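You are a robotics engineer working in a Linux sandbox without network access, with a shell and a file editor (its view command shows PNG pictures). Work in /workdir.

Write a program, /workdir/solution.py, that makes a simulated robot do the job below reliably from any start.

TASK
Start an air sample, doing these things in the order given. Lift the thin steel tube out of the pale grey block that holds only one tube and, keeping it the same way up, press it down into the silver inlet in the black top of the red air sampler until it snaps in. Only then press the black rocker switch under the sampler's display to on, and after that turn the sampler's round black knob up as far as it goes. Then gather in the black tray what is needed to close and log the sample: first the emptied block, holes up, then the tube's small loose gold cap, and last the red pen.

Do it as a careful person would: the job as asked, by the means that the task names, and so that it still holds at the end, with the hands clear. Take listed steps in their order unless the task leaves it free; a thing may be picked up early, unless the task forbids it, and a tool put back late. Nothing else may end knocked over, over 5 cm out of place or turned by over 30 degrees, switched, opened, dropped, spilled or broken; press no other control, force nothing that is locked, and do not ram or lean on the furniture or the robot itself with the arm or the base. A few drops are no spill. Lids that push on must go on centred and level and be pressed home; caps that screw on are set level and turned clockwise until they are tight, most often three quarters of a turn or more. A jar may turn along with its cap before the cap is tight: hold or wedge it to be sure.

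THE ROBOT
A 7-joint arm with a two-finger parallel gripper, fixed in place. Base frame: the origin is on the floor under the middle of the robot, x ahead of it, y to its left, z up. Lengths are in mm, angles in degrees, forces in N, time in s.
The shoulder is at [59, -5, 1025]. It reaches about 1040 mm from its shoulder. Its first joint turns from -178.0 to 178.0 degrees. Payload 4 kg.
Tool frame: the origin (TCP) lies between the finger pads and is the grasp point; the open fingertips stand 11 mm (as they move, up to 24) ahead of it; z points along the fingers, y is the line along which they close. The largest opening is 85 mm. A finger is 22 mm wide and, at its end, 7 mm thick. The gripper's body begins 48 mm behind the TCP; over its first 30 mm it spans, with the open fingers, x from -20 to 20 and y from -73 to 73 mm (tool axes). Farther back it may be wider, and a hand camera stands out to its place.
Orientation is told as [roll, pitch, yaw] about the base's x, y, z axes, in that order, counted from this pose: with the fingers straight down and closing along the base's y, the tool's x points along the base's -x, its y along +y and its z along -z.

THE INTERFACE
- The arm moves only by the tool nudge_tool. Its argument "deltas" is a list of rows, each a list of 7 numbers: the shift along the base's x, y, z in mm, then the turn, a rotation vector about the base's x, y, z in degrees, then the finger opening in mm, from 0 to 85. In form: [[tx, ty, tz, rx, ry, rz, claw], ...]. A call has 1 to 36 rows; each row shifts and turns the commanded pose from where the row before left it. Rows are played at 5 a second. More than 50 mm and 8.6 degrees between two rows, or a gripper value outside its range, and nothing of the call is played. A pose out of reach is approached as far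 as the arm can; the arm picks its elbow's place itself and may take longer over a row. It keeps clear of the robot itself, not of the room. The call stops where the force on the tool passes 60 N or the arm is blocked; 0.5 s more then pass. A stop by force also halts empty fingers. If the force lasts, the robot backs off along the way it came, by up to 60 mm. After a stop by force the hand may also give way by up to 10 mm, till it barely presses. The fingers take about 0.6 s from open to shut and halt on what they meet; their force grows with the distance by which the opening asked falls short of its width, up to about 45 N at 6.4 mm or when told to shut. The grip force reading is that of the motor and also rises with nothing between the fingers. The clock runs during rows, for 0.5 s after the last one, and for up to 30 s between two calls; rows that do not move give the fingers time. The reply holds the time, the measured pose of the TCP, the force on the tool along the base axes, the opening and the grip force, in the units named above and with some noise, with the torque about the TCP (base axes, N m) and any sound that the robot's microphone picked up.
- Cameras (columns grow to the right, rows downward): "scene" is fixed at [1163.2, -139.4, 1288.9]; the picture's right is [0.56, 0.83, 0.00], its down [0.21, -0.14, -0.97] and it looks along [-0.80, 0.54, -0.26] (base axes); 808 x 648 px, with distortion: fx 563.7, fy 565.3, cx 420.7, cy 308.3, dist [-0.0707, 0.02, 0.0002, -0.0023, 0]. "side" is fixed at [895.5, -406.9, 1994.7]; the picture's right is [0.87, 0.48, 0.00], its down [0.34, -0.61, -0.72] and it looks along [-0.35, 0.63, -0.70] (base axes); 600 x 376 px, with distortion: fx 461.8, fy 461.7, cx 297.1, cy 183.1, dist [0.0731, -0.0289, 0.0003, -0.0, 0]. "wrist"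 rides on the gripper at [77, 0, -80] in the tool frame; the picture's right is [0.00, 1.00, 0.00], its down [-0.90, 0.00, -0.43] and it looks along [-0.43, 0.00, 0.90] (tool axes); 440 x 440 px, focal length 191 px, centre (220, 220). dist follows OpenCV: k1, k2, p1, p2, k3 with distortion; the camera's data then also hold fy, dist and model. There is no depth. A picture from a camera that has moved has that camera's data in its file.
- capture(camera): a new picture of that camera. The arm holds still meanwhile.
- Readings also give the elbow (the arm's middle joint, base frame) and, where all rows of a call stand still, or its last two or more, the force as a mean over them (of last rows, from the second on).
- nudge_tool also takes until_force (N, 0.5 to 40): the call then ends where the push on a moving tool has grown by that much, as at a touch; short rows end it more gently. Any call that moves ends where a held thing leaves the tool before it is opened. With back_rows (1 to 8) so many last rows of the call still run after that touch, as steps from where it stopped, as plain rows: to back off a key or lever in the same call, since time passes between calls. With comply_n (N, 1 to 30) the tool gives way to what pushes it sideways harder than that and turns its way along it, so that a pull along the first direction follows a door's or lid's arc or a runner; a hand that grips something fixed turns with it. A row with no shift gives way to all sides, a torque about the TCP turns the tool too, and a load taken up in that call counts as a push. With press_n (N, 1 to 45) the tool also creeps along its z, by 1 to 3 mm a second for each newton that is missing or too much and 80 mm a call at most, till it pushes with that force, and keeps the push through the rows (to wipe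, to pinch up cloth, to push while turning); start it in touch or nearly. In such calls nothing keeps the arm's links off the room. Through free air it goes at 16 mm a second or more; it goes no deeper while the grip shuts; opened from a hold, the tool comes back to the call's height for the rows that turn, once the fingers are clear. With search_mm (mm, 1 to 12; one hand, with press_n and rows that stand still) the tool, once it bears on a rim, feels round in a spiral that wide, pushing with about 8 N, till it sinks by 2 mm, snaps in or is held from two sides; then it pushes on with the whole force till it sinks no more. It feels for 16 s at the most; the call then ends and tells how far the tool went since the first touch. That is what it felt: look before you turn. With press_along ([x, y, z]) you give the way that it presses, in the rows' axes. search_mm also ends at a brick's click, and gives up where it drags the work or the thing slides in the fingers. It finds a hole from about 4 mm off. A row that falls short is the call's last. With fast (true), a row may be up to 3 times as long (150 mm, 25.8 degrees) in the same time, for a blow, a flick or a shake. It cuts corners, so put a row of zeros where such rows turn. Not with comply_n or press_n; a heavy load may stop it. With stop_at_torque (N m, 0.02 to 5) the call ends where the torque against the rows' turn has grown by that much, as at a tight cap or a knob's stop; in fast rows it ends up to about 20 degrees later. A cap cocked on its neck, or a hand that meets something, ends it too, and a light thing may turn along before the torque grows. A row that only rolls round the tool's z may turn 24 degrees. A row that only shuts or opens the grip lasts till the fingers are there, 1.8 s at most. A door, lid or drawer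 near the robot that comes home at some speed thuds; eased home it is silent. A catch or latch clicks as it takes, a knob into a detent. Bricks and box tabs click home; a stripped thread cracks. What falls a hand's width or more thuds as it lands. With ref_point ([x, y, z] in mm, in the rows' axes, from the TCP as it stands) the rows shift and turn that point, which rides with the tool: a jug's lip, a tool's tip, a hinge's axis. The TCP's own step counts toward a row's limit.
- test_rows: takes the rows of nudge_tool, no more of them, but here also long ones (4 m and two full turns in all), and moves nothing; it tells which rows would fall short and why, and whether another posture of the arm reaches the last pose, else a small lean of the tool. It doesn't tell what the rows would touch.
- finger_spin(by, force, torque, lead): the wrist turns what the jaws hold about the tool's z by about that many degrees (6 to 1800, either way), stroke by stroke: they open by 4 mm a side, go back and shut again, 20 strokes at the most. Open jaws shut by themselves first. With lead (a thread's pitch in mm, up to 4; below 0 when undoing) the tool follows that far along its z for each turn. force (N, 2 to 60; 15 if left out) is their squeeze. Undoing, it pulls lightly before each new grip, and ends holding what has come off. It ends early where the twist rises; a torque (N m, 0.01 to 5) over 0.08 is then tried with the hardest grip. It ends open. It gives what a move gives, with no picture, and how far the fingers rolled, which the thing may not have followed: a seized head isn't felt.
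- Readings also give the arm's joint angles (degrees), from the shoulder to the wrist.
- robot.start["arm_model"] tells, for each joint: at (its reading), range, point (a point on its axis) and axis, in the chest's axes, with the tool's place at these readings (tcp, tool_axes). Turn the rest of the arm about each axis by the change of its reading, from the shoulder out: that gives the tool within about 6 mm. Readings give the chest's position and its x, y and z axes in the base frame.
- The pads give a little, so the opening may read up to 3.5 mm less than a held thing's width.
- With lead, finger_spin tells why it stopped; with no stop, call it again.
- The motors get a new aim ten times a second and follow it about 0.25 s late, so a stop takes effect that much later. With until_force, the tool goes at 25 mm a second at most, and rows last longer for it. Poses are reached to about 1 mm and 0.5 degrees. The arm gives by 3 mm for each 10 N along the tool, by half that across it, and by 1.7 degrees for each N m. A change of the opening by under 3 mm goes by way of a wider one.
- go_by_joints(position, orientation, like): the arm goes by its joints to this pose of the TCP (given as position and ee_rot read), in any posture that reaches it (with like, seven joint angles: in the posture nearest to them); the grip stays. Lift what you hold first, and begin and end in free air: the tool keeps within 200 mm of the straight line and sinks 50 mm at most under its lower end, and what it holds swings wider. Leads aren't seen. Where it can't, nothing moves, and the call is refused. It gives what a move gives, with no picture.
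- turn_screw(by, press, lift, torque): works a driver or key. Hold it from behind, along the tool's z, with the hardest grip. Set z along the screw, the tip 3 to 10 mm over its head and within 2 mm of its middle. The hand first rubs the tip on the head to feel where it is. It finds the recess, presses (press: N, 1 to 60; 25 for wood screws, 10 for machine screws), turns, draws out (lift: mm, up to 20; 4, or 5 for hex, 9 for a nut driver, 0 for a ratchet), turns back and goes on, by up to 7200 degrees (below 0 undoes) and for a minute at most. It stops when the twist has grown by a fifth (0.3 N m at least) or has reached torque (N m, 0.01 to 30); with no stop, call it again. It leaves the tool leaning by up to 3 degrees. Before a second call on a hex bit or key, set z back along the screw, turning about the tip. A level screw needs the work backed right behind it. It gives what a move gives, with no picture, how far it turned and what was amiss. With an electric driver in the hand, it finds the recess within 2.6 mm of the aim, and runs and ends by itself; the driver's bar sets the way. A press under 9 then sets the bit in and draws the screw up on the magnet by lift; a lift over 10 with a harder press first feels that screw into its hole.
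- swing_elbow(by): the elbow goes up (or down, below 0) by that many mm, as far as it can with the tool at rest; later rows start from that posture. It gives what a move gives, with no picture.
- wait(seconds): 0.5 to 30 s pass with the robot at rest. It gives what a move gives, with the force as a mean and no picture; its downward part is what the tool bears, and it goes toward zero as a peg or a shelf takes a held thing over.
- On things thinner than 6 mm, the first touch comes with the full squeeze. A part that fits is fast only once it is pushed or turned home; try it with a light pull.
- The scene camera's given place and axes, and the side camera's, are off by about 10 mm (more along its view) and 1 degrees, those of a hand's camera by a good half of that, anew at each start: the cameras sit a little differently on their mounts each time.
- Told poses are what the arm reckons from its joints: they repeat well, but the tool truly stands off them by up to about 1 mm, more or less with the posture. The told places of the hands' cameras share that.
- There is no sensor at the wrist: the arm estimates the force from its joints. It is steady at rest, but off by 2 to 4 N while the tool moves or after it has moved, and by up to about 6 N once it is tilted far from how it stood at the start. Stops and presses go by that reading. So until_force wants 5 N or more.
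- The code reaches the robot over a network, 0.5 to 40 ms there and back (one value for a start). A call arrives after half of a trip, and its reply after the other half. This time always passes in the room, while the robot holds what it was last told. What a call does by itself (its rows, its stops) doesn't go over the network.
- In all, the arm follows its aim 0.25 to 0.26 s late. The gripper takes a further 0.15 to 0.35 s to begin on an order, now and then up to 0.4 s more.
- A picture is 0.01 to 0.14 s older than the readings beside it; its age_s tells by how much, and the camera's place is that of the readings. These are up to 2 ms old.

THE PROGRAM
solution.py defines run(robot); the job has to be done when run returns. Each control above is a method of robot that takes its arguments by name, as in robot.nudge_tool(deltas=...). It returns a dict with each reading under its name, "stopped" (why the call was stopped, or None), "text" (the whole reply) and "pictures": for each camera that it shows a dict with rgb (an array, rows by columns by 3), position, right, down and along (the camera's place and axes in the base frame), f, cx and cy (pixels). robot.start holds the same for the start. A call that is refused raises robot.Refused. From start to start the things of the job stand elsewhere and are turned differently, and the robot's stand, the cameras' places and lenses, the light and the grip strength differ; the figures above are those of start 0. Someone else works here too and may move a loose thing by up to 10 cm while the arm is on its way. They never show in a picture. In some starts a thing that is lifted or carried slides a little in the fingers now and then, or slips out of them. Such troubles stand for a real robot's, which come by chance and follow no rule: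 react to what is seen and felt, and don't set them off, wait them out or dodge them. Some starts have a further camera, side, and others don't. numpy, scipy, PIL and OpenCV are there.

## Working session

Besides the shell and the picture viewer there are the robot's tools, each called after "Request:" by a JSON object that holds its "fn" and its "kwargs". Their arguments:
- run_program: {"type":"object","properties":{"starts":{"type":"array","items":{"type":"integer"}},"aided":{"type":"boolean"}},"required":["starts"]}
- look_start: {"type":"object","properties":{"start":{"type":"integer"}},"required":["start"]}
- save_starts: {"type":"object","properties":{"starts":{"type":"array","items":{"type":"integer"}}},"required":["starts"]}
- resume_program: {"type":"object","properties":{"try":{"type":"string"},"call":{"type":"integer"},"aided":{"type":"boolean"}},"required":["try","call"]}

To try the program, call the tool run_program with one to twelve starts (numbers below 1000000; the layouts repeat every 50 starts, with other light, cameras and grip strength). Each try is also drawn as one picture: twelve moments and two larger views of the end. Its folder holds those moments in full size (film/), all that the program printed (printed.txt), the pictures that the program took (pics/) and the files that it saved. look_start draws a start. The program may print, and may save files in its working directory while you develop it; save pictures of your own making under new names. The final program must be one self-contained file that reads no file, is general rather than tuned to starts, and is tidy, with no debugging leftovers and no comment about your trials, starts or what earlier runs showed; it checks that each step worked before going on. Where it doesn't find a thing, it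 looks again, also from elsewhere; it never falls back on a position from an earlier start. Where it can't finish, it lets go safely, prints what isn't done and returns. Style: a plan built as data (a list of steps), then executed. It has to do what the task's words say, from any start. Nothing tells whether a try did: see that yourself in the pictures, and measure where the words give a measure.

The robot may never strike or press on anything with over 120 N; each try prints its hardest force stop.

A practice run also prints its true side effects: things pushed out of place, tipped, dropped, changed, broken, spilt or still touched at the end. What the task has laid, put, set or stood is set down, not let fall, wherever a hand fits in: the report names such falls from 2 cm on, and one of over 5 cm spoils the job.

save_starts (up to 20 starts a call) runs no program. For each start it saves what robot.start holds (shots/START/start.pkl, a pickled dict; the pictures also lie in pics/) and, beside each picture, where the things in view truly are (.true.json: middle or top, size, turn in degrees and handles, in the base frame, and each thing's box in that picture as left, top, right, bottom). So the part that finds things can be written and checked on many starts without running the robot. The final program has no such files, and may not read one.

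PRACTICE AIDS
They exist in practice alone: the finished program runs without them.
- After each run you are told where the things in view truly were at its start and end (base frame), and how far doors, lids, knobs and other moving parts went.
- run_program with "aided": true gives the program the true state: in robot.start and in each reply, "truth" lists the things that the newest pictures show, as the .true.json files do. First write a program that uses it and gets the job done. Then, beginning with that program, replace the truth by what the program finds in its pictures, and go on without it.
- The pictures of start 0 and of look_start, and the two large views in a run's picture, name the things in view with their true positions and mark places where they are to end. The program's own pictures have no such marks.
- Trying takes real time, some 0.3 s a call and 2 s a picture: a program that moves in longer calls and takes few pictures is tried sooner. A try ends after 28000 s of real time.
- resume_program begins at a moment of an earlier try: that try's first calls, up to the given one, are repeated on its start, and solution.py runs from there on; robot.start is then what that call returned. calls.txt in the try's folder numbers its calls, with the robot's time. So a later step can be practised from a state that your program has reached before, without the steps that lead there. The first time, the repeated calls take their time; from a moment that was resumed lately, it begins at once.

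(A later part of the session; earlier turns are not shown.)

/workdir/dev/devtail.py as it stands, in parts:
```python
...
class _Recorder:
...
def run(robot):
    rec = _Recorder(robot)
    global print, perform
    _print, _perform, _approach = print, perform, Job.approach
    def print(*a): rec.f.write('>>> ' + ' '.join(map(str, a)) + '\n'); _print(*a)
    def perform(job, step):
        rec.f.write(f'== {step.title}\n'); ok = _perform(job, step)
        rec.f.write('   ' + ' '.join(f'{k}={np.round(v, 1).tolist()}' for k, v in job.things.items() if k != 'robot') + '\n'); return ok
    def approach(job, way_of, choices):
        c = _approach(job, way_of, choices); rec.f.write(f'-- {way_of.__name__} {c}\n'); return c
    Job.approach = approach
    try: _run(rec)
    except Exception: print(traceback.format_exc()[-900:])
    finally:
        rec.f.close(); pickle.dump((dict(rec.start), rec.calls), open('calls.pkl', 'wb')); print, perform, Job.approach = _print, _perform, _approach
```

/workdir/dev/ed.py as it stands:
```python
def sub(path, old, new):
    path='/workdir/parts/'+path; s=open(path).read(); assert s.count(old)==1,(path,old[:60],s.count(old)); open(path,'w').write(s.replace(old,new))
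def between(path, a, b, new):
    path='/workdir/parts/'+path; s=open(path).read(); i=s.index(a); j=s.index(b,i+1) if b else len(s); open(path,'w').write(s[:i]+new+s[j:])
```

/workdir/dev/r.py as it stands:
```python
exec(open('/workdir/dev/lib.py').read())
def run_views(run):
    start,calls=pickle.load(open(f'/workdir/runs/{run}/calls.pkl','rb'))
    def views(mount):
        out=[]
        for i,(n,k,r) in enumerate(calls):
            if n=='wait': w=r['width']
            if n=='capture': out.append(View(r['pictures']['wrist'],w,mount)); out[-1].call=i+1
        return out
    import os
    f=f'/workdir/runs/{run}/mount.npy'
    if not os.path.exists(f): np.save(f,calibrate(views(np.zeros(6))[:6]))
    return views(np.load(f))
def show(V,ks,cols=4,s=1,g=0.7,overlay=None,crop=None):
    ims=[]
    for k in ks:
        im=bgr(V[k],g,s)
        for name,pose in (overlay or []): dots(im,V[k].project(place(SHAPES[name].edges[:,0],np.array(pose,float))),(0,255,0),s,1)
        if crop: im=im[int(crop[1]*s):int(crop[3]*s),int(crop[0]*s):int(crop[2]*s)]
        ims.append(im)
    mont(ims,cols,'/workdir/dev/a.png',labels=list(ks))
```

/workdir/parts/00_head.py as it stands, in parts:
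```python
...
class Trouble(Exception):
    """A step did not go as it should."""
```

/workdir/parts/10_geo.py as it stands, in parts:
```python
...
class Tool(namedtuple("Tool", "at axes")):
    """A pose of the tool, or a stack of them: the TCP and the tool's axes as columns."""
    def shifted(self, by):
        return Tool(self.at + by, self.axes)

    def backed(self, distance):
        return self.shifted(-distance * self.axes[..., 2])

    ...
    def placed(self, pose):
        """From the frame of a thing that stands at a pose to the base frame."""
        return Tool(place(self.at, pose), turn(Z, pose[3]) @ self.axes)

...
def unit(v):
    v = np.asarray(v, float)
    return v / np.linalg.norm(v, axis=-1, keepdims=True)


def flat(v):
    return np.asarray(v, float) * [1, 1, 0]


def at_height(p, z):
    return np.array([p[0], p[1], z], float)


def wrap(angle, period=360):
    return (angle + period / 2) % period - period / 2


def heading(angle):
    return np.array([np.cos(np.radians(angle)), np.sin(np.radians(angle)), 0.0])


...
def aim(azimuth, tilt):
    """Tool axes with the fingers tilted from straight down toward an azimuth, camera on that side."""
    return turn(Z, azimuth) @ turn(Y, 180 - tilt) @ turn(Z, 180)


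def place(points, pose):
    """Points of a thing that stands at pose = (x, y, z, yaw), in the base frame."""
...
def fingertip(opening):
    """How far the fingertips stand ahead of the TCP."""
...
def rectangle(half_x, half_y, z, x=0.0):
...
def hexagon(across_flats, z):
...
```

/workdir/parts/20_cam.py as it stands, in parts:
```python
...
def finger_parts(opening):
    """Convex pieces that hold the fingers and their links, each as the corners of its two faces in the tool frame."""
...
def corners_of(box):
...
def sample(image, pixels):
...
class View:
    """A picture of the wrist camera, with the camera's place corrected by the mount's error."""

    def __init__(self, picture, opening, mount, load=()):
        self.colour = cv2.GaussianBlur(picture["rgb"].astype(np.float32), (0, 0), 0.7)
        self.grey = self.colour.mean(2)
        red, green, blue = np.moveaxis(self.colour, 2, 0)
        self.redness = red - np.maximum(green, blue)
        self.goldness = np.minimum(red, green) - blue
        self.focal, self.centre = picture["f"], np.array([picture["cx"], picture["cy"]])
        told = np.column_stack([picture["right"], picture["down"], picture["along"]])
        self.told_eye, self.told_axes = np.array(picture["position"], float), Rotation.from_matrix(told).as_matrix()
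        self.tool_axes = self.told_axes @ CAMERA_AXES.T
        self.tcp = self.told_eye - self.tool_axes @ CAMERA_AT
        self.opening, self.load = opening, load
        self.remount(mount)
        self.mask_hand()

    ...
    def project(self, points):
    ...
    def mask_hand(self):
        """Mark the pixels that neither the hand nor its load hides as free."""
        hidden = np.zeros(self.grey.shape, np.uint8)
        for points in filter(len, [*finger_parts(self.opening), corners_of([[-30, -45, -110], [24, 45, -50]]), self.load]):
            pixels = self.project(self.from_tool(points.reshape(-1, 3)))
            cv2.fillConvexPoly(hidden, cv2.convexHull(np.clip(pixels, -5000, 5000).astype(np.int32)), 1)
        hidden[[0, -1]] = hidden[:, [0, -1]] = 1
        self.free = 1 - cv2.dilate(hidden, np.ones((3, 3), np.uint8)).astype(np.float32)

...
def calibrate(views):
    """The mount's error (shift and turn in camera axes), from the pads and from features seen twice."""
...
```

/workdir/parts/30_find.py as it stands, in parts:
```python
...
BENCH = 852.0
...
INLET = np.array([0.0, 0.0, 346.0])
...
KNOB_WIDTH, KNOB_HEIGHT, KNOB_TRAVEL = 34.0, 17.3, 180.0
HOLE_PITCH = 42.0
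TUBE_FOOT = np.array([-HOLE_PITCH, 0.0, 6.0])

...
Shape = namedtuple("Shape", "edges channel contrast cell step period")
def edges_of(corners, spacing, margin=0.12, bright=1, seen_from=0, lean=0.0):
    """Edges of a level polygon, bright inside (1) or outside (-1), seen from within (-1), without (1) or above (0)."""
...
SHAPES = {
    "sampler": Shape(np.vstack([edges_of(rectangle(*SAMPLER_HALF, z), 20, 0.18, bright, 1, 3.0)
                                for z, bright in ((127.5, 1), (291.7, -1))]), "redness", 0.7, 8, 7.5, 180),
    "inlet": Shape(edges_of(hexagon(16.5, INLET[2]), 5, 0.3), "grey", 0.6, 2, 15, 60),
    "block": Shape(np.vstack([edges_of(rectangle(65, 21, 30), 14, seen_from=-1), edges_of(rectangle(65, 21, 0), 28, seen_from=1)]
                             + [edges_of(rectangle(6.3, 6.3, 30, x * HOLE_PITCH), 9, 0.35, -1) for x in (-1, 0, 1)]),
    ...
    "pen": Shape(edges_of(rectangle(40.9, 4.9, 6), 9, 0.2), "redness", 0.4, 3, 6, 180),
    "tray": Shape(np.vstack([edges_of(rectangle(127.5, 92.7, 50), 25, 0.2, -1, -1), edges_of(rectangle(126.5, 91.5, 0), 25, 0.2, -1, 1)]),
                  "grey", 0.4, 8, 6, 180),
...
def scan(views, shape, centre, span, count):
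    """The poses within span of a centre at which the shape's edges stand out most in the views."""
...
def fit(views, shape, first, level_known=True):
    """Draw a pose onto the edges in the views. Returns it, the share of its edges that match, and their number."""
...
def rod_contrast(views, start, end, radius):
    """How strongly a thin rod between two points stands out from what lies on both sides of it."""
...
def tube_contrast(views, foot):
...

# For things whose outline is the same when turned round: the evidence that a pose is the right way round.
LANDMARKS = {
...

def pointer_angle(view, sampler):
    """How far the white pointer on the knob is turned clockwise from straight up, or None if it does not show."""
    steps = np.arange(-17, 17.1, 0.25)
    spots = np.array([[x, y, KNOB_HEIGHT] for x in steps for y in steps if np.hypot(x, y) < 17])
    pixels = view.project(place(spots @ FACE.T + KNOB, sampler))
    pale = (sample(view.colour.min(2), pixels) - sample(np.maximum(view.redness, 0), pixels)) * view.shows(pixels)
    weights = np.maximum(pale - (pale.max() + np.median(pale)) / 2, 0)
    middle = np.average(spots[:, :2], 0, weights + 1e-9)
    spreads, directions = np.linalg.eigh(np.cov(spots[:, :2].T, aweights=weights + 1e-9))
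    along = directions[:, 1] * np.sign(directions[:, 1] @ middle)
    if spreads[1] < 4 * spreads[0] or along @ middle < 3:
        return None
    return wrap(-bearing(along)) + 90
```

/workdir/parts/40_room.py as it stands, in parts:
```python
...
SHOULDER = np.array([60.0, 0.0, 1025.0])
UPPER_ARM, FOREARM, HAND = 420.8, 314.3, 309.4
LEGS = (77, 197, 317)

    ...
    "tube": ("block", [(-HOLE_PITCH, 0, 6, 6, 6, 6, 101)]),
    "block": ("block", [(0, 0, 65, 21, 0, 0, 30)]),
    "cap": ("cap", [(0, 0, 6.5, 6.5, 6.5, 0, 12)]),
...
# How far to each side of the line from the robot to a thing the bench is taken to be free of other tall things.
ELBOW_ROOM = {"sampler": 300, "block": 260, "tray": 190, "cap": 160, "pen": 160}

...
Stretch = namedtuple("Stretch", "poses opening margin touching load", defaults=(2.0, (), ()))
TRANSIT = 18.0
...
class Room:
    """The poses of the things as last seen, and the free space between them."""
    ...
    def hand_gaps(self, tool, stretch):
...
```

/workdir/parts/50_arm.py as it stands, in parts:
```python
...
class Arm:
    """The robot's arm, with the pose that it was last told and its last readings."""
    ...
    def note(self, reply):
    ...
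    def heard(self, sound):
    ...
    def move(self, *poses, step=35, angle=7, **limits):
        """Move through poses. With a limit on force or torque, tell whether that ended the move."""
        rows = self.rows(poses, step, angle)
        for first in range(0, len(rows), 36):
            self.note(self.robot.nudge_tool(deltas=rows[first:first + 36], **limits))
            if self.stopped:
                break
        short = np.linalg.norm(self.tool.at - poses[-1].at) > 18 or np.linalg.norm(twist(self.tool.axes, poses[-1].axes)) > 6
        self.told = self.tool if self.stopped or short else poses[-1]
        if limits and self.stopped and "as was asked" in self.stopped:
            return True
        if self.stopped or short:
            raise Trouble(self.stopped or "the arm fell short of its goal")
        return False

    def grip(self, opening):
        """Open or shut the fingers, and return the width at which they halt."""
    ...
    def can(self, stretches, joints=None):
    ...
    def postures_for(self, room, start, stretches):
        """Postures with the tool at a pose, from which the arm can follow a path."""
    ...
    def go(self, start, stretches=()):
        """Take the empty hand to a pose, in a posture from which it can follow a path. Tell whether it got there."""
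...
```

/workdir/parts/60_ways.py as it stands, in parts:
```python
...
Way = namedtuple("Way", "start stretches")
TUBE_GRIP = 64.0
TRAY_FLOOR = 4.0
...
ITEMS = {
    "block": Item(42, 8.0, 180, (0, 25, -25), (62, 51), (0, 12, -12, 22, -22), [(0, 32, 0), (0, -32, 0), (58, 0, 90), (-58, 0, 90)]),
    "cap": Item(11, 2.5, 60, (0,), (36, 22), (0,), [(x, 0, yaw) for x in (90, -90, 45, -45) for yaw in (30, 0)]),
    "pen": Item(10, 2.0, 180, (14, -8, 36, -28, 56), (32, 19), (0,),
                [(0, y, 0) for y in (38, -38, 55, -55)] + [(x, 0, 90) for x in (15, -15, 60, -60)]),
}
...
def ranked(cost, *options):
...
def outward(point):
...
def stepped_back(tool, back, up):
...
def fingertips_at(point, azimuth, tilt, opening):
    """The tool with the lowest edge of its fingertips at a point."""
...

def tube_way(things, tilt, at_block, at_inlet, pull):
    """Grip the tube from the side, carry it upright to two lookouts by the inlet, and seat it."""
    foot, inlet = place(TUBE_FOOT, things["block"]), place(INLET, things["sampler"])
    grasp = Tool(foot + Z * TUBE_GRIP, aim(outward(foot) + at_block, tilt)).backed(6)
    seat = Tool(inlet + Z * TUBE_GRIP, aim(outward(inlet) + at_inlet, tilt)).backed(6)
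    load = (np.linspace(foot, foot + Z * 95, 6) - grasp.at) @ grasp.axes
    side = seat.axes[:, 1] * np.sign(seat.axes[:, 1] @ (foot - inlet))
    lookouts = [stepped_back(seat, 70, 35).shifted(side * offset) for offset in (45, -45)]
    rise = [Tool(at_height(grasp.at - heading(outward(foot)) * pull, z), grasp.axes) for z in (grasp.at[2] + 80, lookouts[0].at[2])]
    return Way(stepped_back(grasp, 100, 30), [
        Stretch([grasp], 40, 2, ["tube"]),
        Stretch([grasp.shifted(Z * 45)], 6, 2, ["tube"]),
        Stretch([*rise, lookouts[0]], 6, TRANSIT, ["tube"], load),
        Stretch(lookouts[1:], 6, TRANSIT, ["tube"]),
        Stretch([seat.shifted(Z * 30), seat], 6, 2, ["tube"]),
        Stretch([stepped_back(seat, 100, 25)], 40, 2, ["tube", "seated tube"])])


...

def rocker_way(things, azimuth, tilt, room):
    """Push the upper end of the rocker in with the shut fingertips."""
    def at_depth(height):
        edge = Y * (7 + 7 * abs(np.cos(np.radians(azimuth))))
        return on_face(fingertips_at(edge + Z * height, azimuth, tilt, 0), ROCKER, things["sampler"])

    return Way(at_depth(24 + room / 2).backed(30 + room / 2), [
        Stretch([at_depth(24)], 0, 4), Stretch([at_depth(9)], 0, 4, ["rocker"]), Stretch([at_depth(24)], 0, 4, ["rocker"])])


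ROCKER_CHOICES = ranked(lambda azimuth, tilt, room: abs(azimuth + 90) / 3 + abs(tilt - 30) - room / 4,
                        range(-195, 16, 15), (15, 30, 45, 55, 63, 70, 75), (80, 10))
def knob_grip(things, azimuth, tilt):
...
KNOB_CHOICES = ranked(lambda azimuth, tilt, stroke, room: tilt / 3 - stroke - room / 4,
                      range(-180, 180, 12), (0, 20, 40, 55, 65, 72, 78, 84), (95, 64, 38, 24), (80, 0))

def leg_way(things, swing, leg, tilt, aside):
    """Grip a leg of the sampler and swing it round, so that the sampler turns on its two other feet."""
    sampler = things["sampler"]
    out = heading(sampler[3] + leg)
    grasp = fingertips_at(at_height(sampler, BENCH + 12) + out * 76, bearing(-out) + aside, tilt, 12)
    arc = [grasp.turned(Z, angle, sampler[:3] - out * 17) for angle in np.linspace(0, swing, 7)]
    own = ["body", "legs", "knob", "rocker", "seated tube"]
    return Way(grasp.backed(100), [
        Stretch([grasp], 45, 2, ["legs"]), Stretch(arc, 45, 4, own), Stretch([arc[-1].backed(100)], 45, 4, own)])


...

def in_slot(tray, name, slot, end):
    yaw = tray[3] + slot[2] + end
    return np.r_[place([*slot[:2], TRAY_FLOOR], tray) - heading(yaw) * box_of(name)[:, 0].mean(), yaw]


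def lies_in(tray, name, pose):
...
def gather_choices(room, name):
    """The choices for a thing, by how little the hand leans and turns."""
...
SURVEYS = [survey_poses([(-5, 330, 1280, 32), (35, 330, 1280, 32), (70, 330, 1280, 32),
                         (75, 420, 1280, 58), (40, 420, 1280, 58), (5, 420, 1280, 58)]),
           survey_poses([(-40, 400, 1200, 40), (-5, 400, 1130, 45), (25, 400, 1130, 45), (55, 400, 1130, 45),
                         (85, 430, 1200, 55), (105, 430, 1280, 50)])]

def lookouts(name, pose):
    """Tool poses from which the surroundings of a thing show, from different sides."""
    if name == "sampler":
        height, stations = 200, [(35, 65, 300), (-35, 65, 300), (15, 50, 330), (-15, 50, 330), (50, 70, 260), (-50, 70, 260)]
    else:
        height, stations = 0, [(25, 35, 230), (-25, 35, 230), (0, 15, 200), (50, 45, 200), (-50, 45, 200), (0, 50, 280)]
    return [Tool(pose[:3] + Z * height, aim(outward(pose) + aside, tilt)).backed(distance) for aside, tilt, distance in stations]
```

View /workdir/dev/a.png

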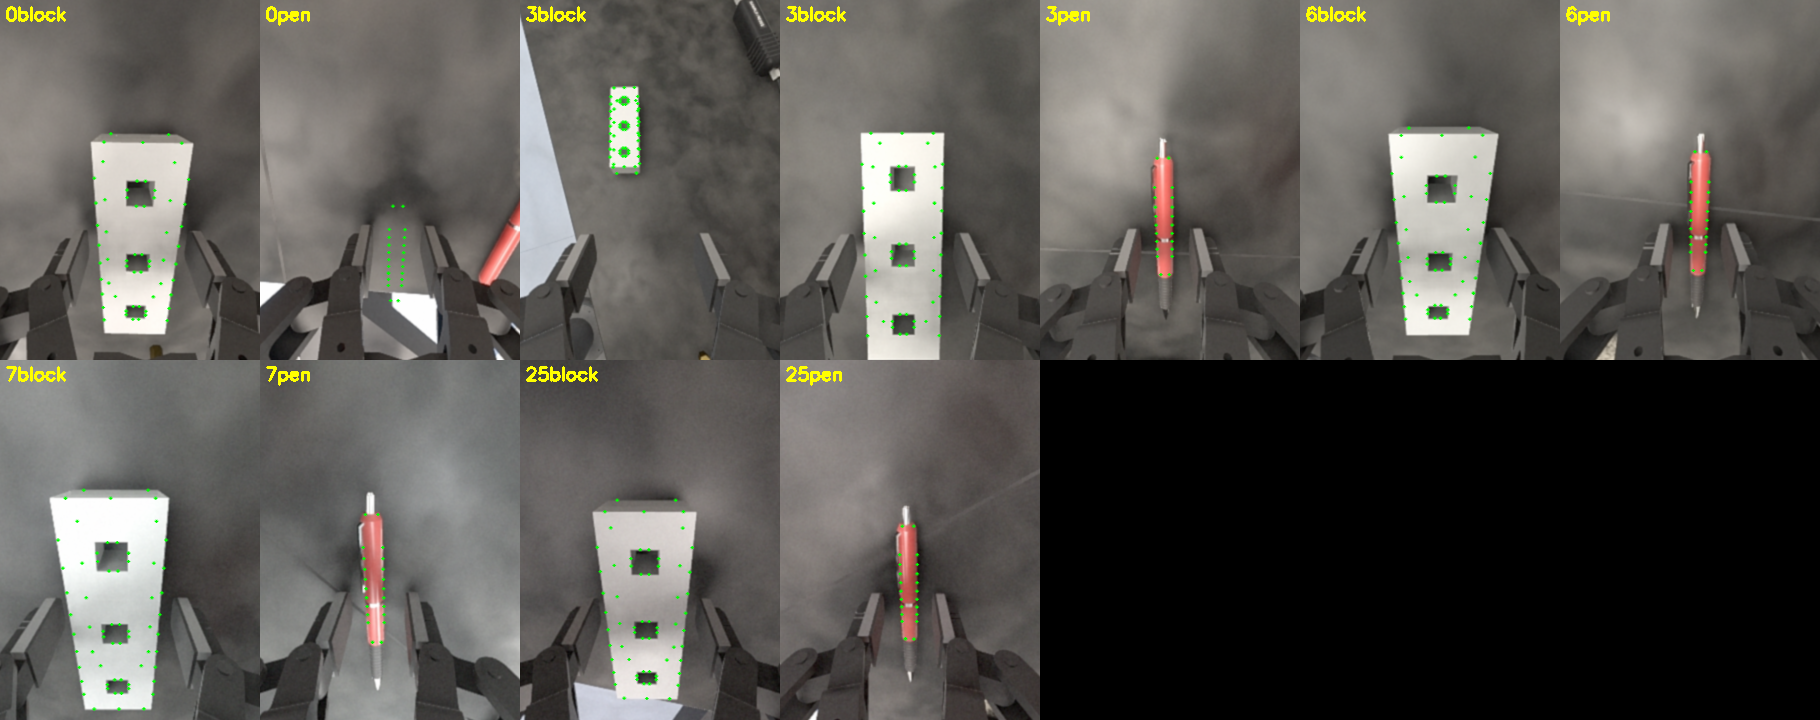

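```bash
cd /workdir && python3 - <<'E'
exec(open('dev/ed.py').read())
# ---- finder
sub('30_find.py','''    "tray": Shape(''','''    "fallen tube": Shape(edges_of(rectangle(TUBE_LENGTH / 2, 3.2, 4), 9, 0.2), "grey", 0.4, 3, 4, 180),
    "tray": Shape(''')
sub('30_find.py','''TUBE_FOOT = np''','''TUBE_LENGTH, TUBE_WIDTH, NUT_WIDTH = 95.0, 6.0, 16.5
TUBE_FOOT = np''')
sub('30_find.py','hexagon(16.5, INLET[2])','hexagon(NUT_WIDTH, INLET[2])')
between('30_find.py','# For things whose outline','def pointer_angle','''def gold_evidence(views, point):
    """Above 0 where the views show gold at a point."""
    pixels = [(view, view.project(point[None])) for view in views]
    return max([(sample(view.goldness, at) / (sample(view.grey, at) + 6))[0] - 0.15 for view, at in pixels if view.shows(at)], default=-1)


# For things whose outline is the same when turned round: the evidence that a pose is the right way round.
LANDMARKS = {
    "sampler": display_evidence,
    "block": lambda views, pose: tube_contrast(views, place(TUBE_FOOT, pose)),
    "pen": lambda views, pose: rod_contrast(views, place([76, 0, 5], pose), place([88, 0, 5], pose), 3.5),
    "fallen tube": lambda views, pose: gold_evidence(views, place([-41, 0, 7], pose)),
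}


def spot(views, name, near, span, level_known=True):
    """The pose of a thing that the views show within span of a place, or None."""
    shape, landmark = SHAPES[name], LANDMARKS.get(name)
    fits = [fit(views, shape, first, level_known) for first in scan(views, shape, near, span, 4 if span > 50 else 1)]
    for pose, share, matched in sorted(fits, key=lambda found: -found[2] * found[1] ** 2):
        if share > 0.78 and matched > 0.35 * len(shape.edges):
            if landmark:
                pose = max(pose, pose + [0, 0, 0, 180], key=lambda turned: landmark(views, turned))
            if name != "fallen tube" or landmark(views, pose) > 0:
                return pose
    return None


''')
# ---- room
sub('40_room.py','LEGS = (77, 197, 317)','LEGS = (80, 200, 320)')
sub('40_room.py','''    "block": ("block",''','''    "fallen tube": ("fallen tube", [(0, 0, 48, 5, 0, 0, 10)]),
    "block": ("block",''')
sub('40_room.py','"cap": 160, "pen": 160}','"fallen tube": 200, "cap": 160, "pen": 160}')
# ---- ways
between('60_ways.py','def tube_way','def rocker_way','''def seating(things, held, at_inlet, rise, lifted):
    """The stretches that take the tube on to the inlet, seat it and leave it; held is the tool's pose on the tube."""
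    inlet = place(INLET, things["sampler"])
    seat = held.placed(np.r_[inlet, outward(inlet) + at_inlet])
    above, load = seat.shifted(Z * 35), (np.linspace(0 * Z, Z * TUBE_LENGTH, 6) - held.at) @ held.axes
    via = Tool(at_height(above.at + rise * (lifted[-1].at - above.at), above.at[2] + 10), above.axes)
    return [Stretch([*lifted, via, above], TUBE_WIDTH, 14, ["tube", "fallen tube"], load),
            Stretch([seat], TUBE_WIDTH, 2),
            Stretch([stepped_back(seat, 110, 25)], 40, 2, ["seated tube"])]


def tube_way(things, tilt, at_block, at_inlet, rise):
    """Grip the tube in its block from the side, carry it upright and seat it."""
    foot, held = place(TUBE_FOOT, things["block"]), Tool(Z * TUBE_GRIP, aim(0, tilt)).backed(6)
    grasp = held.placed(np.r_[foot, outward(foot) + at_block])
    return Way(stepped_back(grasp, 100, 30), [
        Stretch([grasp], 40, 2, ["tube"]),
        Stretch([grasp.shifted(Z * 45)], TUBE_WIDTH, 2, ["tube"]),
        *seating(things, held, at_inlet, rise, [grasp.shifted(Z * 70)])])


TUBE_CHOICES = ranked(lambda tilt, at_block, at_inlet, rise: 2 * abs(tilt - 72) + abs(at_block) + abs(at_inlet) + 30 * rise,
                      (70, 80, 60, 50), (0, 20, -20, 40, -40, 60, -60), (0, 20, -20), (0.5, 0.75, 1, 1.2))


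def fallen_tube_way(things, tilt, at_inlet, rise, away):
    """Pinch the lying tube from above, raise it with its gold end down and seat it."""
    pose, sampler = things["fallen tube"], things["sampler"]
    held = Tool(Z * TUBE_GRIP, aim(0, tilt)).backed(fingertip(TUBE_WIDTH) - 3.2 + 11 * abs(np.cos(np.radians(tilt))))
    grasp = held.turned(Y, 91, 0 * Z).shifted([-TUBE_LENGTH / 2, 0, 5]).placed(pose)
    clear = grasp.shifted(Z * 80 + unit(flat(pose[:3] - sampler[:3])) * away)
    turned = clear.turned(Z, wrap(outward(sampler) + at_inlet - pose[3]), clear.at).shifted(Z * 40)
    return Way(grasp.backed(105), [
        Stretch([grasp], 26, 0, ["fallen tube"]),
        Stretch([grasp.shifted(Z * 40)], TUBE_WIDTH, 0, ["fallen tube"]),
        *seating(things, held, at_inlet, rise, [clear, turned])])


FALLEN_TUBE_CHOICES = ranked(lambda tilt, at_inlet, rise, away: 3 * abs(tilt - 86) + abs(at_inlet) + 30 * rise + away / 5,
                             (86, 78, 70, 60, 50, 94, 102), (0, 25, -25), (0.6, 1, 1.3), (0, 80))


def nut_way(things, swing, flat_side, tilt):
    """Grip the nut of the inlet by two of its flats and turn the sampler on the spot."""
    top, azimuth = place(INLET - Z * 6, things["sampler"]), things["sampler"][3] + flat_side
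    grasp = fingertips_at(top + heading(azimuth) * 3, azimuth, tilt, NUT_WIDTH)
    arc, own = [grasp.turned(Z, angle, top) for angle in np.linspace(0, swing, 7)], ["body", "seated tube"]
    return Way(grasp.shifted(Z * 30).backed(50), [
        Stretch([grasp.shifted(Z * 10), grasp], 36, 2, own),
        Stretch(arc, 36, 2, own),
        Stretch([arc[-1].shifted(Z * 10), arc[-1].shifted(Z * 30).backed(50)], 36, 2, own)])


def nut_choices(things, swing):
    def cost(part, flat_side, tilt):
        off_line = wrap(things["sampler"][3] + flat_side + part / 2 - outward(things["sampler"]))
        return 3 * abs(swing - part) + abs(off_line) + abs(tilt - 55)

    return ranked(cost, [np.clip(swing, -most, most) for most in (75, 50, 30)], range(0, 360, 60), (55, 60, 48))


''')
between('60_ways.py','def leg_way','def in_slot','')
between('60_ways.py','def lookouts',None,'''def lookouts(name, pose):
    """Tool poses from which a thing and its surroundings show, from different sides."""
    if name == "sampler":
        height, stations = 200, [(35, 65, 300), (-35, 65, 300), (15, 50, 330), (-15, 50, 330), (50, 70, 260), (-50, 70, 260)]
    elif name == "inlet":
        height, stations = INLET[2], [(25, 55, 110), (-25, 55, 110), (0, 65, 130), (40, 65, 130), (-40, 65, 130)]
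    else:
        height, stations = 0, [(25, 35, 230), (-25, 35, 230), (0, 15, 200), (50, 45, 200), (-50, 45, 200), (0, 50, 280)]
    return [Tool(pose[:3] + Z * height, aim(outward(pose) + aside, tilt)).backed(distance) for aside, tilt, distance in stations]


''')
sub('50_arm.py','poses[-1].at) > 18 or','poses[-1].at) > 12 or')
E
cat > parts/70_job.py <<'E'
# ---------------------------------------------------------------- the job

BENCH_MIDDLE, BENCH_SPAN = np.array([400.0, 220.0]), 680
# Where the tube is tried, in mm along and across the fingers, until it snaps in.
INLET_TRIES = [(0, 0), (-3.5, 0), (3.5, 0), (2, 3.3), (2, -3.3), (-2, 3.3), (-2, -3.3), (7, 0), (-7, 0), (10.5, 0), (-10.5, 0)]


class Job:
    """The steps of the job. Each one checks its own result and raises Trouble if that is not as it should be."""

    def __init__(self, robot):
        self.robot, self.room = robot, Room()
        self.things, self.arm = self.room.things, Arm(robot, self.room)
        self.mount = None
        self.way_back = []
        self.lost_at = None
        self.first_yaw = None

    # Seeing

    def look(self):
        self.arm.note(self.robot.wait(seconds=0.5))
        picture = self.robot.capture(camera="wrist")["pictures"]["wrist"]
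        return View(picture, self.arm.width, np.zeros(6) if self.mount is None else self.mount)

    def record(self, name, pose):
        """Note where a thing has been seen, if it has."""
        if pose is not None:
            if name in ITEMS and "tray" in self.things and lies_in(self.things["tray"], name, pose):
                pose = pose + [0, 0, TRAY_FLOOR, 0]
            self.things[name] = pose
        return pose is not None

    def survey(self, names):
        """Look over the whole bench for things, and from further places for those that do not show."""
        views = []
        for poses in SURVEYS:
            views += [self.look() for pose in poses if self.arm.go(pose)]
            if len(views) > 2:
                self.mount = calibrate(views) if self.mount is None else self.mount
                names = [name for name in names if not self.record(name, spot(views, name, BENCH_MIDDLE, BENCH_SPAN))]
            if not names:
                return views
        raise Trouble("not found: " + ", ".join(names))

    def search(self, name, near=None):
        """Find a thing anew, round the place where it was or else anywhere on the bench. Return the views of it."""
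        views, near = [], self.things[name] if near is None else near
        for pose in lookouts(name, near):
            if self.arm.go(pose):
                views.append(self.look())
                if len(views) > 1 and self.record(name, spot(views, name, near, 160)):
                    return views
        return self.survey([name])

    def shows(self, view, name, span):
        """Whether a close view shows a thing within span of where it should be; its pose is then renewed."""
        last = self.things[name]
        pose = spot([view], name, last, span)
        if pose is None and name == "cap":
            pose = spot([view], "glaring cap", last, span)
        if pose is None or np.linalg.norm(flat(pose[:3] - last[:3])) > 1.5 * span:
            return False
        if name in ("block", "cap"):
            pose[3] = last[3] + wrap(pose[3] - last[3], SHAPES[name].period)
        return self.record(name, pose)

    def confirm(self, name, span=12):
        """Look whether a thing is still where it was. If not, find it again, so that the step can start anew."""
        view, last = self.look(), self.things[name]
        if name == "sampler":
            pose, share, matched = fit([view], SHAPES["face"], last, level_known=False)
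            there = share > 0.7 and matched > 6 and np.abs(pose - last).max() < 8 and self.record(name, pose)
        else:
            there = self.shows(view, name, span) and abs(wrap(self.things[name][3] - last[3])) < 31
        if not there:
            self.let_go()
            self.search(name)
            raise Trouble(f"the {name} is not where it was")
        return view

    def measure_inlet(self):
        views = []
        for pose in lookouts("inlet", self.things["sampler"]):
            if self.arm.go(pose):
                views.append(self.look())
                inlet = spot(views, "inlet", self.things["sampler"], 14, level_known=False) if len(views) > 1 else None
                if inlet is not None:
                    return self.record("sampler", np.r_[inlet[:3], self.things["sampler"][3]])
        self.search("sampler")
        raise Trouble("the inlet is not where it was")

    # Handling

    def approach(self, way_of, choices):
        """Go to the start of the first way that is open, and return its choice."""
        for choice in choices:
            way = way_of(self.things, *choice)
            if self.arm.go(*way):
                self.arm.grip(way.stretches[0].opening)
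                return choice
        raise Trouble("no way is open to the arm")

    def stretches(self, way_of, choice):
        """The poses of each stretch of a way, for the things as they have just been seen."""
        stretches = way_of(self.things, *choice).stretches
        if not self.arm.can(stretches):
            raise Trouble("the way is no longer open")
        return [stretch.poses for stretch in stretches]

    def reach_in(self, poses):
        if self.arm.move(*poses, step=5, until_force=9):
            raise Trouble("the hand met something")

    def seize(self, width, opening=0):
        if abs(self.arm.grip(opening) - width) > 4.5:
            raise Trouble(f"the fingers halted at {self.arm.width:.0f} mm, not at {width:.0f}")

    def carry(self, *poses, step=30):
        """Move what the hand holds, noting the way back."""
        self.way_back[:0] = [*poses[-2::-1], self.arm.told]
        self.arm.move(*poses, step=step)
        if self.arm.width < 2:
            raise Trouble("the load slipped out")

    def set_down(self, pose):
        """Lower what the hand holds until it rests, and let go of it."""
        if not self.arm.move(pose.shifted(-Z * 20), step=2.5, until_force=6):
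            raise Trouble("the load found nothing to rest on")
        self.way_back = []
        self.arm.grip(self.arm.width + 14)

    def let_go(self):
        """Put back what the hand holds, open it and draw it away."""
        arm, way_back, self.way_back = self.arm, self.way_back, []
        if way_back and arm.width > 2:
            arm.move(*way_back[:-1], way_back[-1].shifted(Z * 35), step=25)
            self.set_down(way_back[-1])
        elif way_back:
            self.lost_at = np.r_[at_height(arm.tool.at, BENCH), 0]
        elif arm.opening < arm.width - 1:
            arm.grip(min(arm.width + 14, 85))
        for away in (arm.told.backed(70), arm.told.backed(30), arm.told.shifted(Z * 60)):
            if self.room.hand_gaps(arm.told, Stretch((), arm.opening)) < TRANSIT and arm.can([Stretch([away], arm.opening, 0)]):
                arm.move(away, step=12)

    def workable(self, swing):
        """Whether rocker and knob would be within reach with the sampler turned by an angle."""
        room = Room(dict(self.things, sampler=self.things["sampler"] + [0, 0, 0, swing]), ())
        needs = [(rocker_way, [choice for choice in ROCKER_CHOICES if choice[2] == 10]),
                 (knob_way, [choice for choice in KNOB_CHOICES if choice[2:] == (38, 0)])]
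        return all(any(True for choice in choices for _ in self.arm.postures_for(room, *way_of(room.things, *choice)))
                   for way_of, choices in needs)

    def turn_sampler(self, yaw):
        """Turn the sampler on the spot by the nut of its inlet, with most of its weight taken off its feet."""
        arm = self.arm
        for _ in range(6):
            self.search("sampler")
            swing = wrap(yaw - self.things["sampler"][3])
            if abs(swing) < 10:
                return
            choice = self.approach(nut_way, nut_choices(self.things, swing + 3 * np.sign(swing)))
            (over, grasp), arc, leave = self.stretches(nut_way, choice)
            self.reach_in([over])
            arm.move(grasp.shifted(-Z * 7), step=1.5, until_force=6)
            level = Z * (arm.tool.at[2] + 0.7 - grasp.at[2])
            arm.move(grasp.shifted(level))
            self.seize(NUT_WIDTH, NUT_WIDTH - 5)
            arm.move(*[pose.shifted(level + Z * 7) for pose in arc], arc[-1].shifted(level), step=2, angle=2.5)
            arm.grip(36)
            self.things["sampler"] = self.things["sampler"] + [0, 0, 0, choice[0]]
            arm.move(*leave, step=10)
        raise Trouble("the sampler does not turn")

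    def reach_tube(self):
        """Put the open fingers round the tube, in its block or where it has fallen, and return the rest of the way."""
        if "fallen tube" in self.things:
            way_of, choice = fallen_tube_way, self.approach(fallen_tube_way, FALLEN_TUBE_CHOICES)
            self.confirm("fallen tube")
        else:
            way_of, choice = tube_way, self.approach(tube_way, TUBE_CHOICES)
            if tube_contrast([self.confirm("block")], place(TUBE_FOOT, self.things["block"])) < 0.15:
                if tube_contrast(self.search("block"), place(TUBE_FOOT, self.things["block"])) < 0.15:
                    self.search("fallen tube", self.things["block"] if self.lost_at is None else self.lost_at)
                    self.room.absent = ["tube", "seated tube"]
                raise Trouble("the tube is not where it was")
        grasp, *rest = self.stretches(way_of, choice)
        self.reach_in(grasp)
        return rest

    # The steps

    def find_things(self):
        tool = self.arm.told
        if self.mount is None:
            self.arm.move(Tool(at_height(SHOULDER + heading(outward(tool.at)) * 310, 1140), tool.axes))
        self.survey([name for name in ("sampler", "tray", *ITEMS) if name not in self.things])
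        self.first_yaw = self.things["sampler"][3]
        self.arm.grip(40)

    def expose_controls(self):
        for swing in sorted(range(-120, 121, 12), key=abs):
            if self.workable(swing - 6) and self.workable(swing + 6):
                return swing and self.turn_sampler(self.things["sampler"][3] + swing + 15 * np.sign(swing))
        raise Trouble("the sampler's controls are out of reach")

    def seat_tube(self):
        arm = self.arm
        self.measure_inlet()
        lift, carry, (seat,), leave = self.reach_tube()
        self.look()
        self.seize(TUBE_WIDTH)
        self.carry(*lift, step=10)
        self.carry(*carry)
        self.look()
        self.way_back.insert(0, arm.told)
        arm.sounds.clear()
        for along, across in INLET_TRIES:
            offset = unit(flat(seat.axes[:, 2])) * along + seat.axes[:, 1] * across
            arm.move(Tool(at_height(seat.at + offset, min(arm.told.at[2], seat.at[2] + 25)), seat.axes))
            arm.move(seat.shifted(offset - Z * 14), step=1.5, until_force=7)
            if arm.heard("snap"):
                break
            arm.move(arm.told.shifted(Z * 12))
        else:
            raise Trouble("the tube did not snap in")
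        self.way_back, self.room.absent = [], ["tube", "fallen tube"]
        arm.grip(40)
        arm.move(*leave, step=15)
        if arm.heard("pop") or tube_contrast([self.look()], place(INLET, self.things["sampler"])) < 0.15:
            raise Trouble("the tube does not stand in the inlet")

    def switch_on(self):
        choice = self.approach(rocker_way, ROCKER_CHOICES)
        self.confirm("sampler")
        (near,), (pressed,), _ = self.stretches(rocker_way, choice)
        start = self.arm.told
        self.reach_in([near])
        self.arm.sounds.clear()
        for depth in (0, 1.5, 3, 4.5):
            if self.arm.move(pressed.shifted(unit(pressed.at - near.at) * depth), step=1.5, until_force=9) or self.arm.heard("click"):
                break
        self.arm.move(near, start, step=12)
        if not self.arm.heard("click"):
            raise Trouble("the switch did not click")

    def turn_knob(self):
        arm = self.arm
        choice = self.approach(knob_way, KNOB_CHOICES)
        self.confirm("sampler")
        start, (azimuth, tilt, stroke, _) = arm.told, choice
        way_in, _ = self.stretches(knob_way, choice)
        self.reach_in(way_in)
        expected = None
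        for _ in range(14):
            pointer = pointer_angle(self.look(), self.things["sampler"])
            note("pointer", pointer, expected)
            if pointer is None:
                raise Trouble("the knob's pointer does not show")
            if expected is not None and KNOB_TRAVEL - 8 < pointer < expected - 5:
                return arm.move(*way_in[-2::-1], start, step=12)
            angle = min(stroke, max(KNOB_TRAVEL - pointer, 0) + 12)
            arc = [knob_grip(self.things, azimuth - part, tilt) for part in np.linspace(0, angle, int(angle / 5) + 2)]
            self.seize(KNOB_WIDTH, KNOB_WIDTH - 3)
            arm.move(*arc[1:], angle=5.1)
            arm.grip(48)
            arm.move(*arc[-2::-1], angle=5.1)
            expected = pointer + angle
        raise Trouble("the knob did not reach its stop")

    def restore_sampler(self):
        if abs(wrap(self.things["sampler"][3] - self.first_yaw)) > 10:
            self.turn_sampler(self.first_yaw)

    def gather(self, name):
        arm = self.arm
        if self.lost_at is not None:
            self.search(name, self.lost_at)
        choice = self.approach(gather_way, gather_choices(self.room, name))
        self.confirm(name)
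        grasp, lift, carry, (release,), leave = self.stretches(gather_way, choice)
        self.reach_in(grasp)
        if name != "cap":
            self.confirm(name, 6)
        self.seize(ITEMS[name].width)
        self.carry(*lift, step=12)
        self.carry(*carry)
        self.look()
        self.way_back.insert(0, arm.told)
        if arm.move(release.shifted(Z * 30), step=5, until_force=8):
            self.let_go()
            self.search("tray")
            raise Trouble(f"the {name} met something above the tray")
        self.set_down(release)
        arm.move(*leave, step=15)
        self.things[name] = in_slot(self.things["tray"], name, *choice[2:4])
        view = self.look()
        seen = self.shows(view, name, 25)
        _, share, matched = fit([view], SHAPES["tray"], self.things["tray"])
        note("tray", name, seen, share, matched)
        if share < 0.6 or matched < 10:
            self.search("tray")
        if not seen:
            self.search(name)
        if not lies_in(self.things["tray"], name, self.things[name]):
            raise Trouble(f"the {name} is not in the tray")

    def withdraw(self):
        if not any(self.arm.go(pose) for pose in SURVEYS[0][:3]):
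            raise Trouble("no way is open to the arm")


Step = namedtuple("Step", "title action arguments", defaults=[()])
ATTEMPTS = 8
PLAN = [
    Step("find the things", Job.find_things),
    Step("bring the sampler's controls within reach", Job.expose_controls),
    Step("press the tube into the inlet", Job.seat_tube),
    Step("press the switch to on", Job.switch_on),
    Step("turn the knob up", Job.turn_knob),
    Step("turn the sampler back as it stood", Job.restore_sampler),
    Step("put the block in the tray", Job.gather, ["block"]),
    Step("put the cap in the tray", Job.gather, ["cap"]),
    Step("put the pen in the tray", Job.gather, ["pen"]),
    Step("take the hand clear", Job.withdraw),
]


def perform(job, step):
    """Do a step, letting go and starting it anew after any trouble. Tell whether it got done."""
    job.lost_at = None
    for _ in range(ATTEMPTS):
        try:
            step.action(job, *step.arguments)
            return True
        except (Trouble, job.robot.Refused) as trouble:
            print(f"{step.title}: {trouble}")
        try:
            job.let_go()
        except (Trouble, job.robot.Refused) as trouble:
            print(f"letting go: {trouble}")
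    return False


def run(robot):
    job = Job(robot)
    for number, step in enumerate(PLAN):
        if not perform(job, step):
            print("Not done: " + "; ".join(left.title for left in PLAN[number:]))
            return
    print("The job is done.")
E
python3 - <<'E'
exec(open('/workdir/dev/ed.py').read())
sub('20_cam.py','mount, load=()):','mount):')
sub('20_cam.py','self.opening, self.load = opening, load','self.opening = opening')
sub('20_cam.py','''Mark the pixels that neither the hand nor its load hides as free.''','Mark the pixels that the hand does not hide as free.')
sub('20_cam.py','''filter(len, [*finger_parts(self.opening), corners_of([[-30, -45, -110], [24, 45, -50]]), self.load]):''','''[*finger_parts(self.opening), corners_of([[-30, -45, -110], [24, 45, -50]])]:''')
sub('70_job.py','''        if self.lost_at is not None:
            self.search(name, self.lost_at)
''','''        if self.lost_at is not None:
            self.search(name, self.lost_at)
            self.lost_at = None
''')
s=open('/workdir/dev/devtail.py').read()
s=s.replace("    global print, perform\n","    global print, perform, note\n    def note(*a): rec.f.write('... ' + ' '.join(str(round(x, 2)) if isinstance(x, float) else str(x) for x in a) + '\\n')\n")
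open('/workdir/dev/devtail.py','w').write(s)
E
./build.sh; python3 - <<'E'
exec(open('/workdir/dev/r.py').read())
m=np.load('runs/011_start2/mount.npy'); V=[View(p,w,m) for w,p in pickle.load(open('runs/016_start2/v.pkl','rb'))]
for ks,span in (((0,1),160),((2,),12),((2,),160),((3,4),160),((6,7,8,9,10,11),680)):
    t=time.time(); vs=[V[k] for k in ks]; near=np.array([253,628.]) if span<600 else BENCH_MIDDLE
    p=spot(vs,'fallen tube',near,span); print(ks,p,round(time.time()-t,1),[(f[0].round(),round(f[1],2),f[2]) for f in [fit(vs,SHAPES['fallen tube'],x) for x in scan(vs,SHAPES['fallen tube'],near,span,3)]])
    if p is not None: print('   gold',LANDMARKS['fallen tube'](vs,p),LANDMARKS['fallen tube'](vs,p+[0,0,0,180]))
E
```

```text
1413 solution.py
(0, 1) [251.77 627.7  852.   305.68] 0.2 [(array([252., 628., 852., 126.]), np.float64(0.94), np.int64(49)), (array([309., 468., 852., 139.]), np.float64(0.61), np.int64(31)), (array([273., 598., 852., 126.]), np.float64(0.58), np.int64(30))]
   gold 0.36250076 -0.11224738
(2,) [251.38 628.17 852.   306.17] 0.1 [(array([251., 628., 852., 126.]), np.float64(0.88), np.int64(23)), (array([253., 624., 852., -55.]), np.float64(0.65), np.int64(17)), (array([253., 624., 852., -55.]), np.float64(0.65), np.int64(17))]
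   gold 0.39172974 -0.12435688
(2,) [251.38 628.17 852.   306.17] 0.1 [(array([251., 628., 852., 126.]), np.float64(0.88), np.int64(23)), (array([271., 598., 852., 125.]), np.float64(0.38), np.int64(10)), (array([230., 659., 852., 122.]), np.float64(0.46), np.int64(12))]
   gold 0.39172974 -0.12435688
(3, 4) [251.98 627.63 852.   305.87] 0.2 [(array([252., 628., 852., 126.]), np.float64(0.96), np.int64(50)), (array([311., 468., 852., 139.]), np.float64(0.38), np.int64(10)), (array([273., 597., 852., 125.]), np.float64(0.54), np.int64(28))]
   gold 0.3248858 -0.12463195
(6, 7, 8, 9, 10, 11) [251.58 627.71 852.   306.32] 2.7 [(array([252., 628., 852., 126.]), np.float64(0.93), np.int64(96)), (array([323., 458., 852., 141.]), np.float64(0.88), np.int64(69)), (array([362., 428., 852., 141.]), np.float64(0.89), np.int64(71))]
   gold 0.21401438 -0.098999925
```

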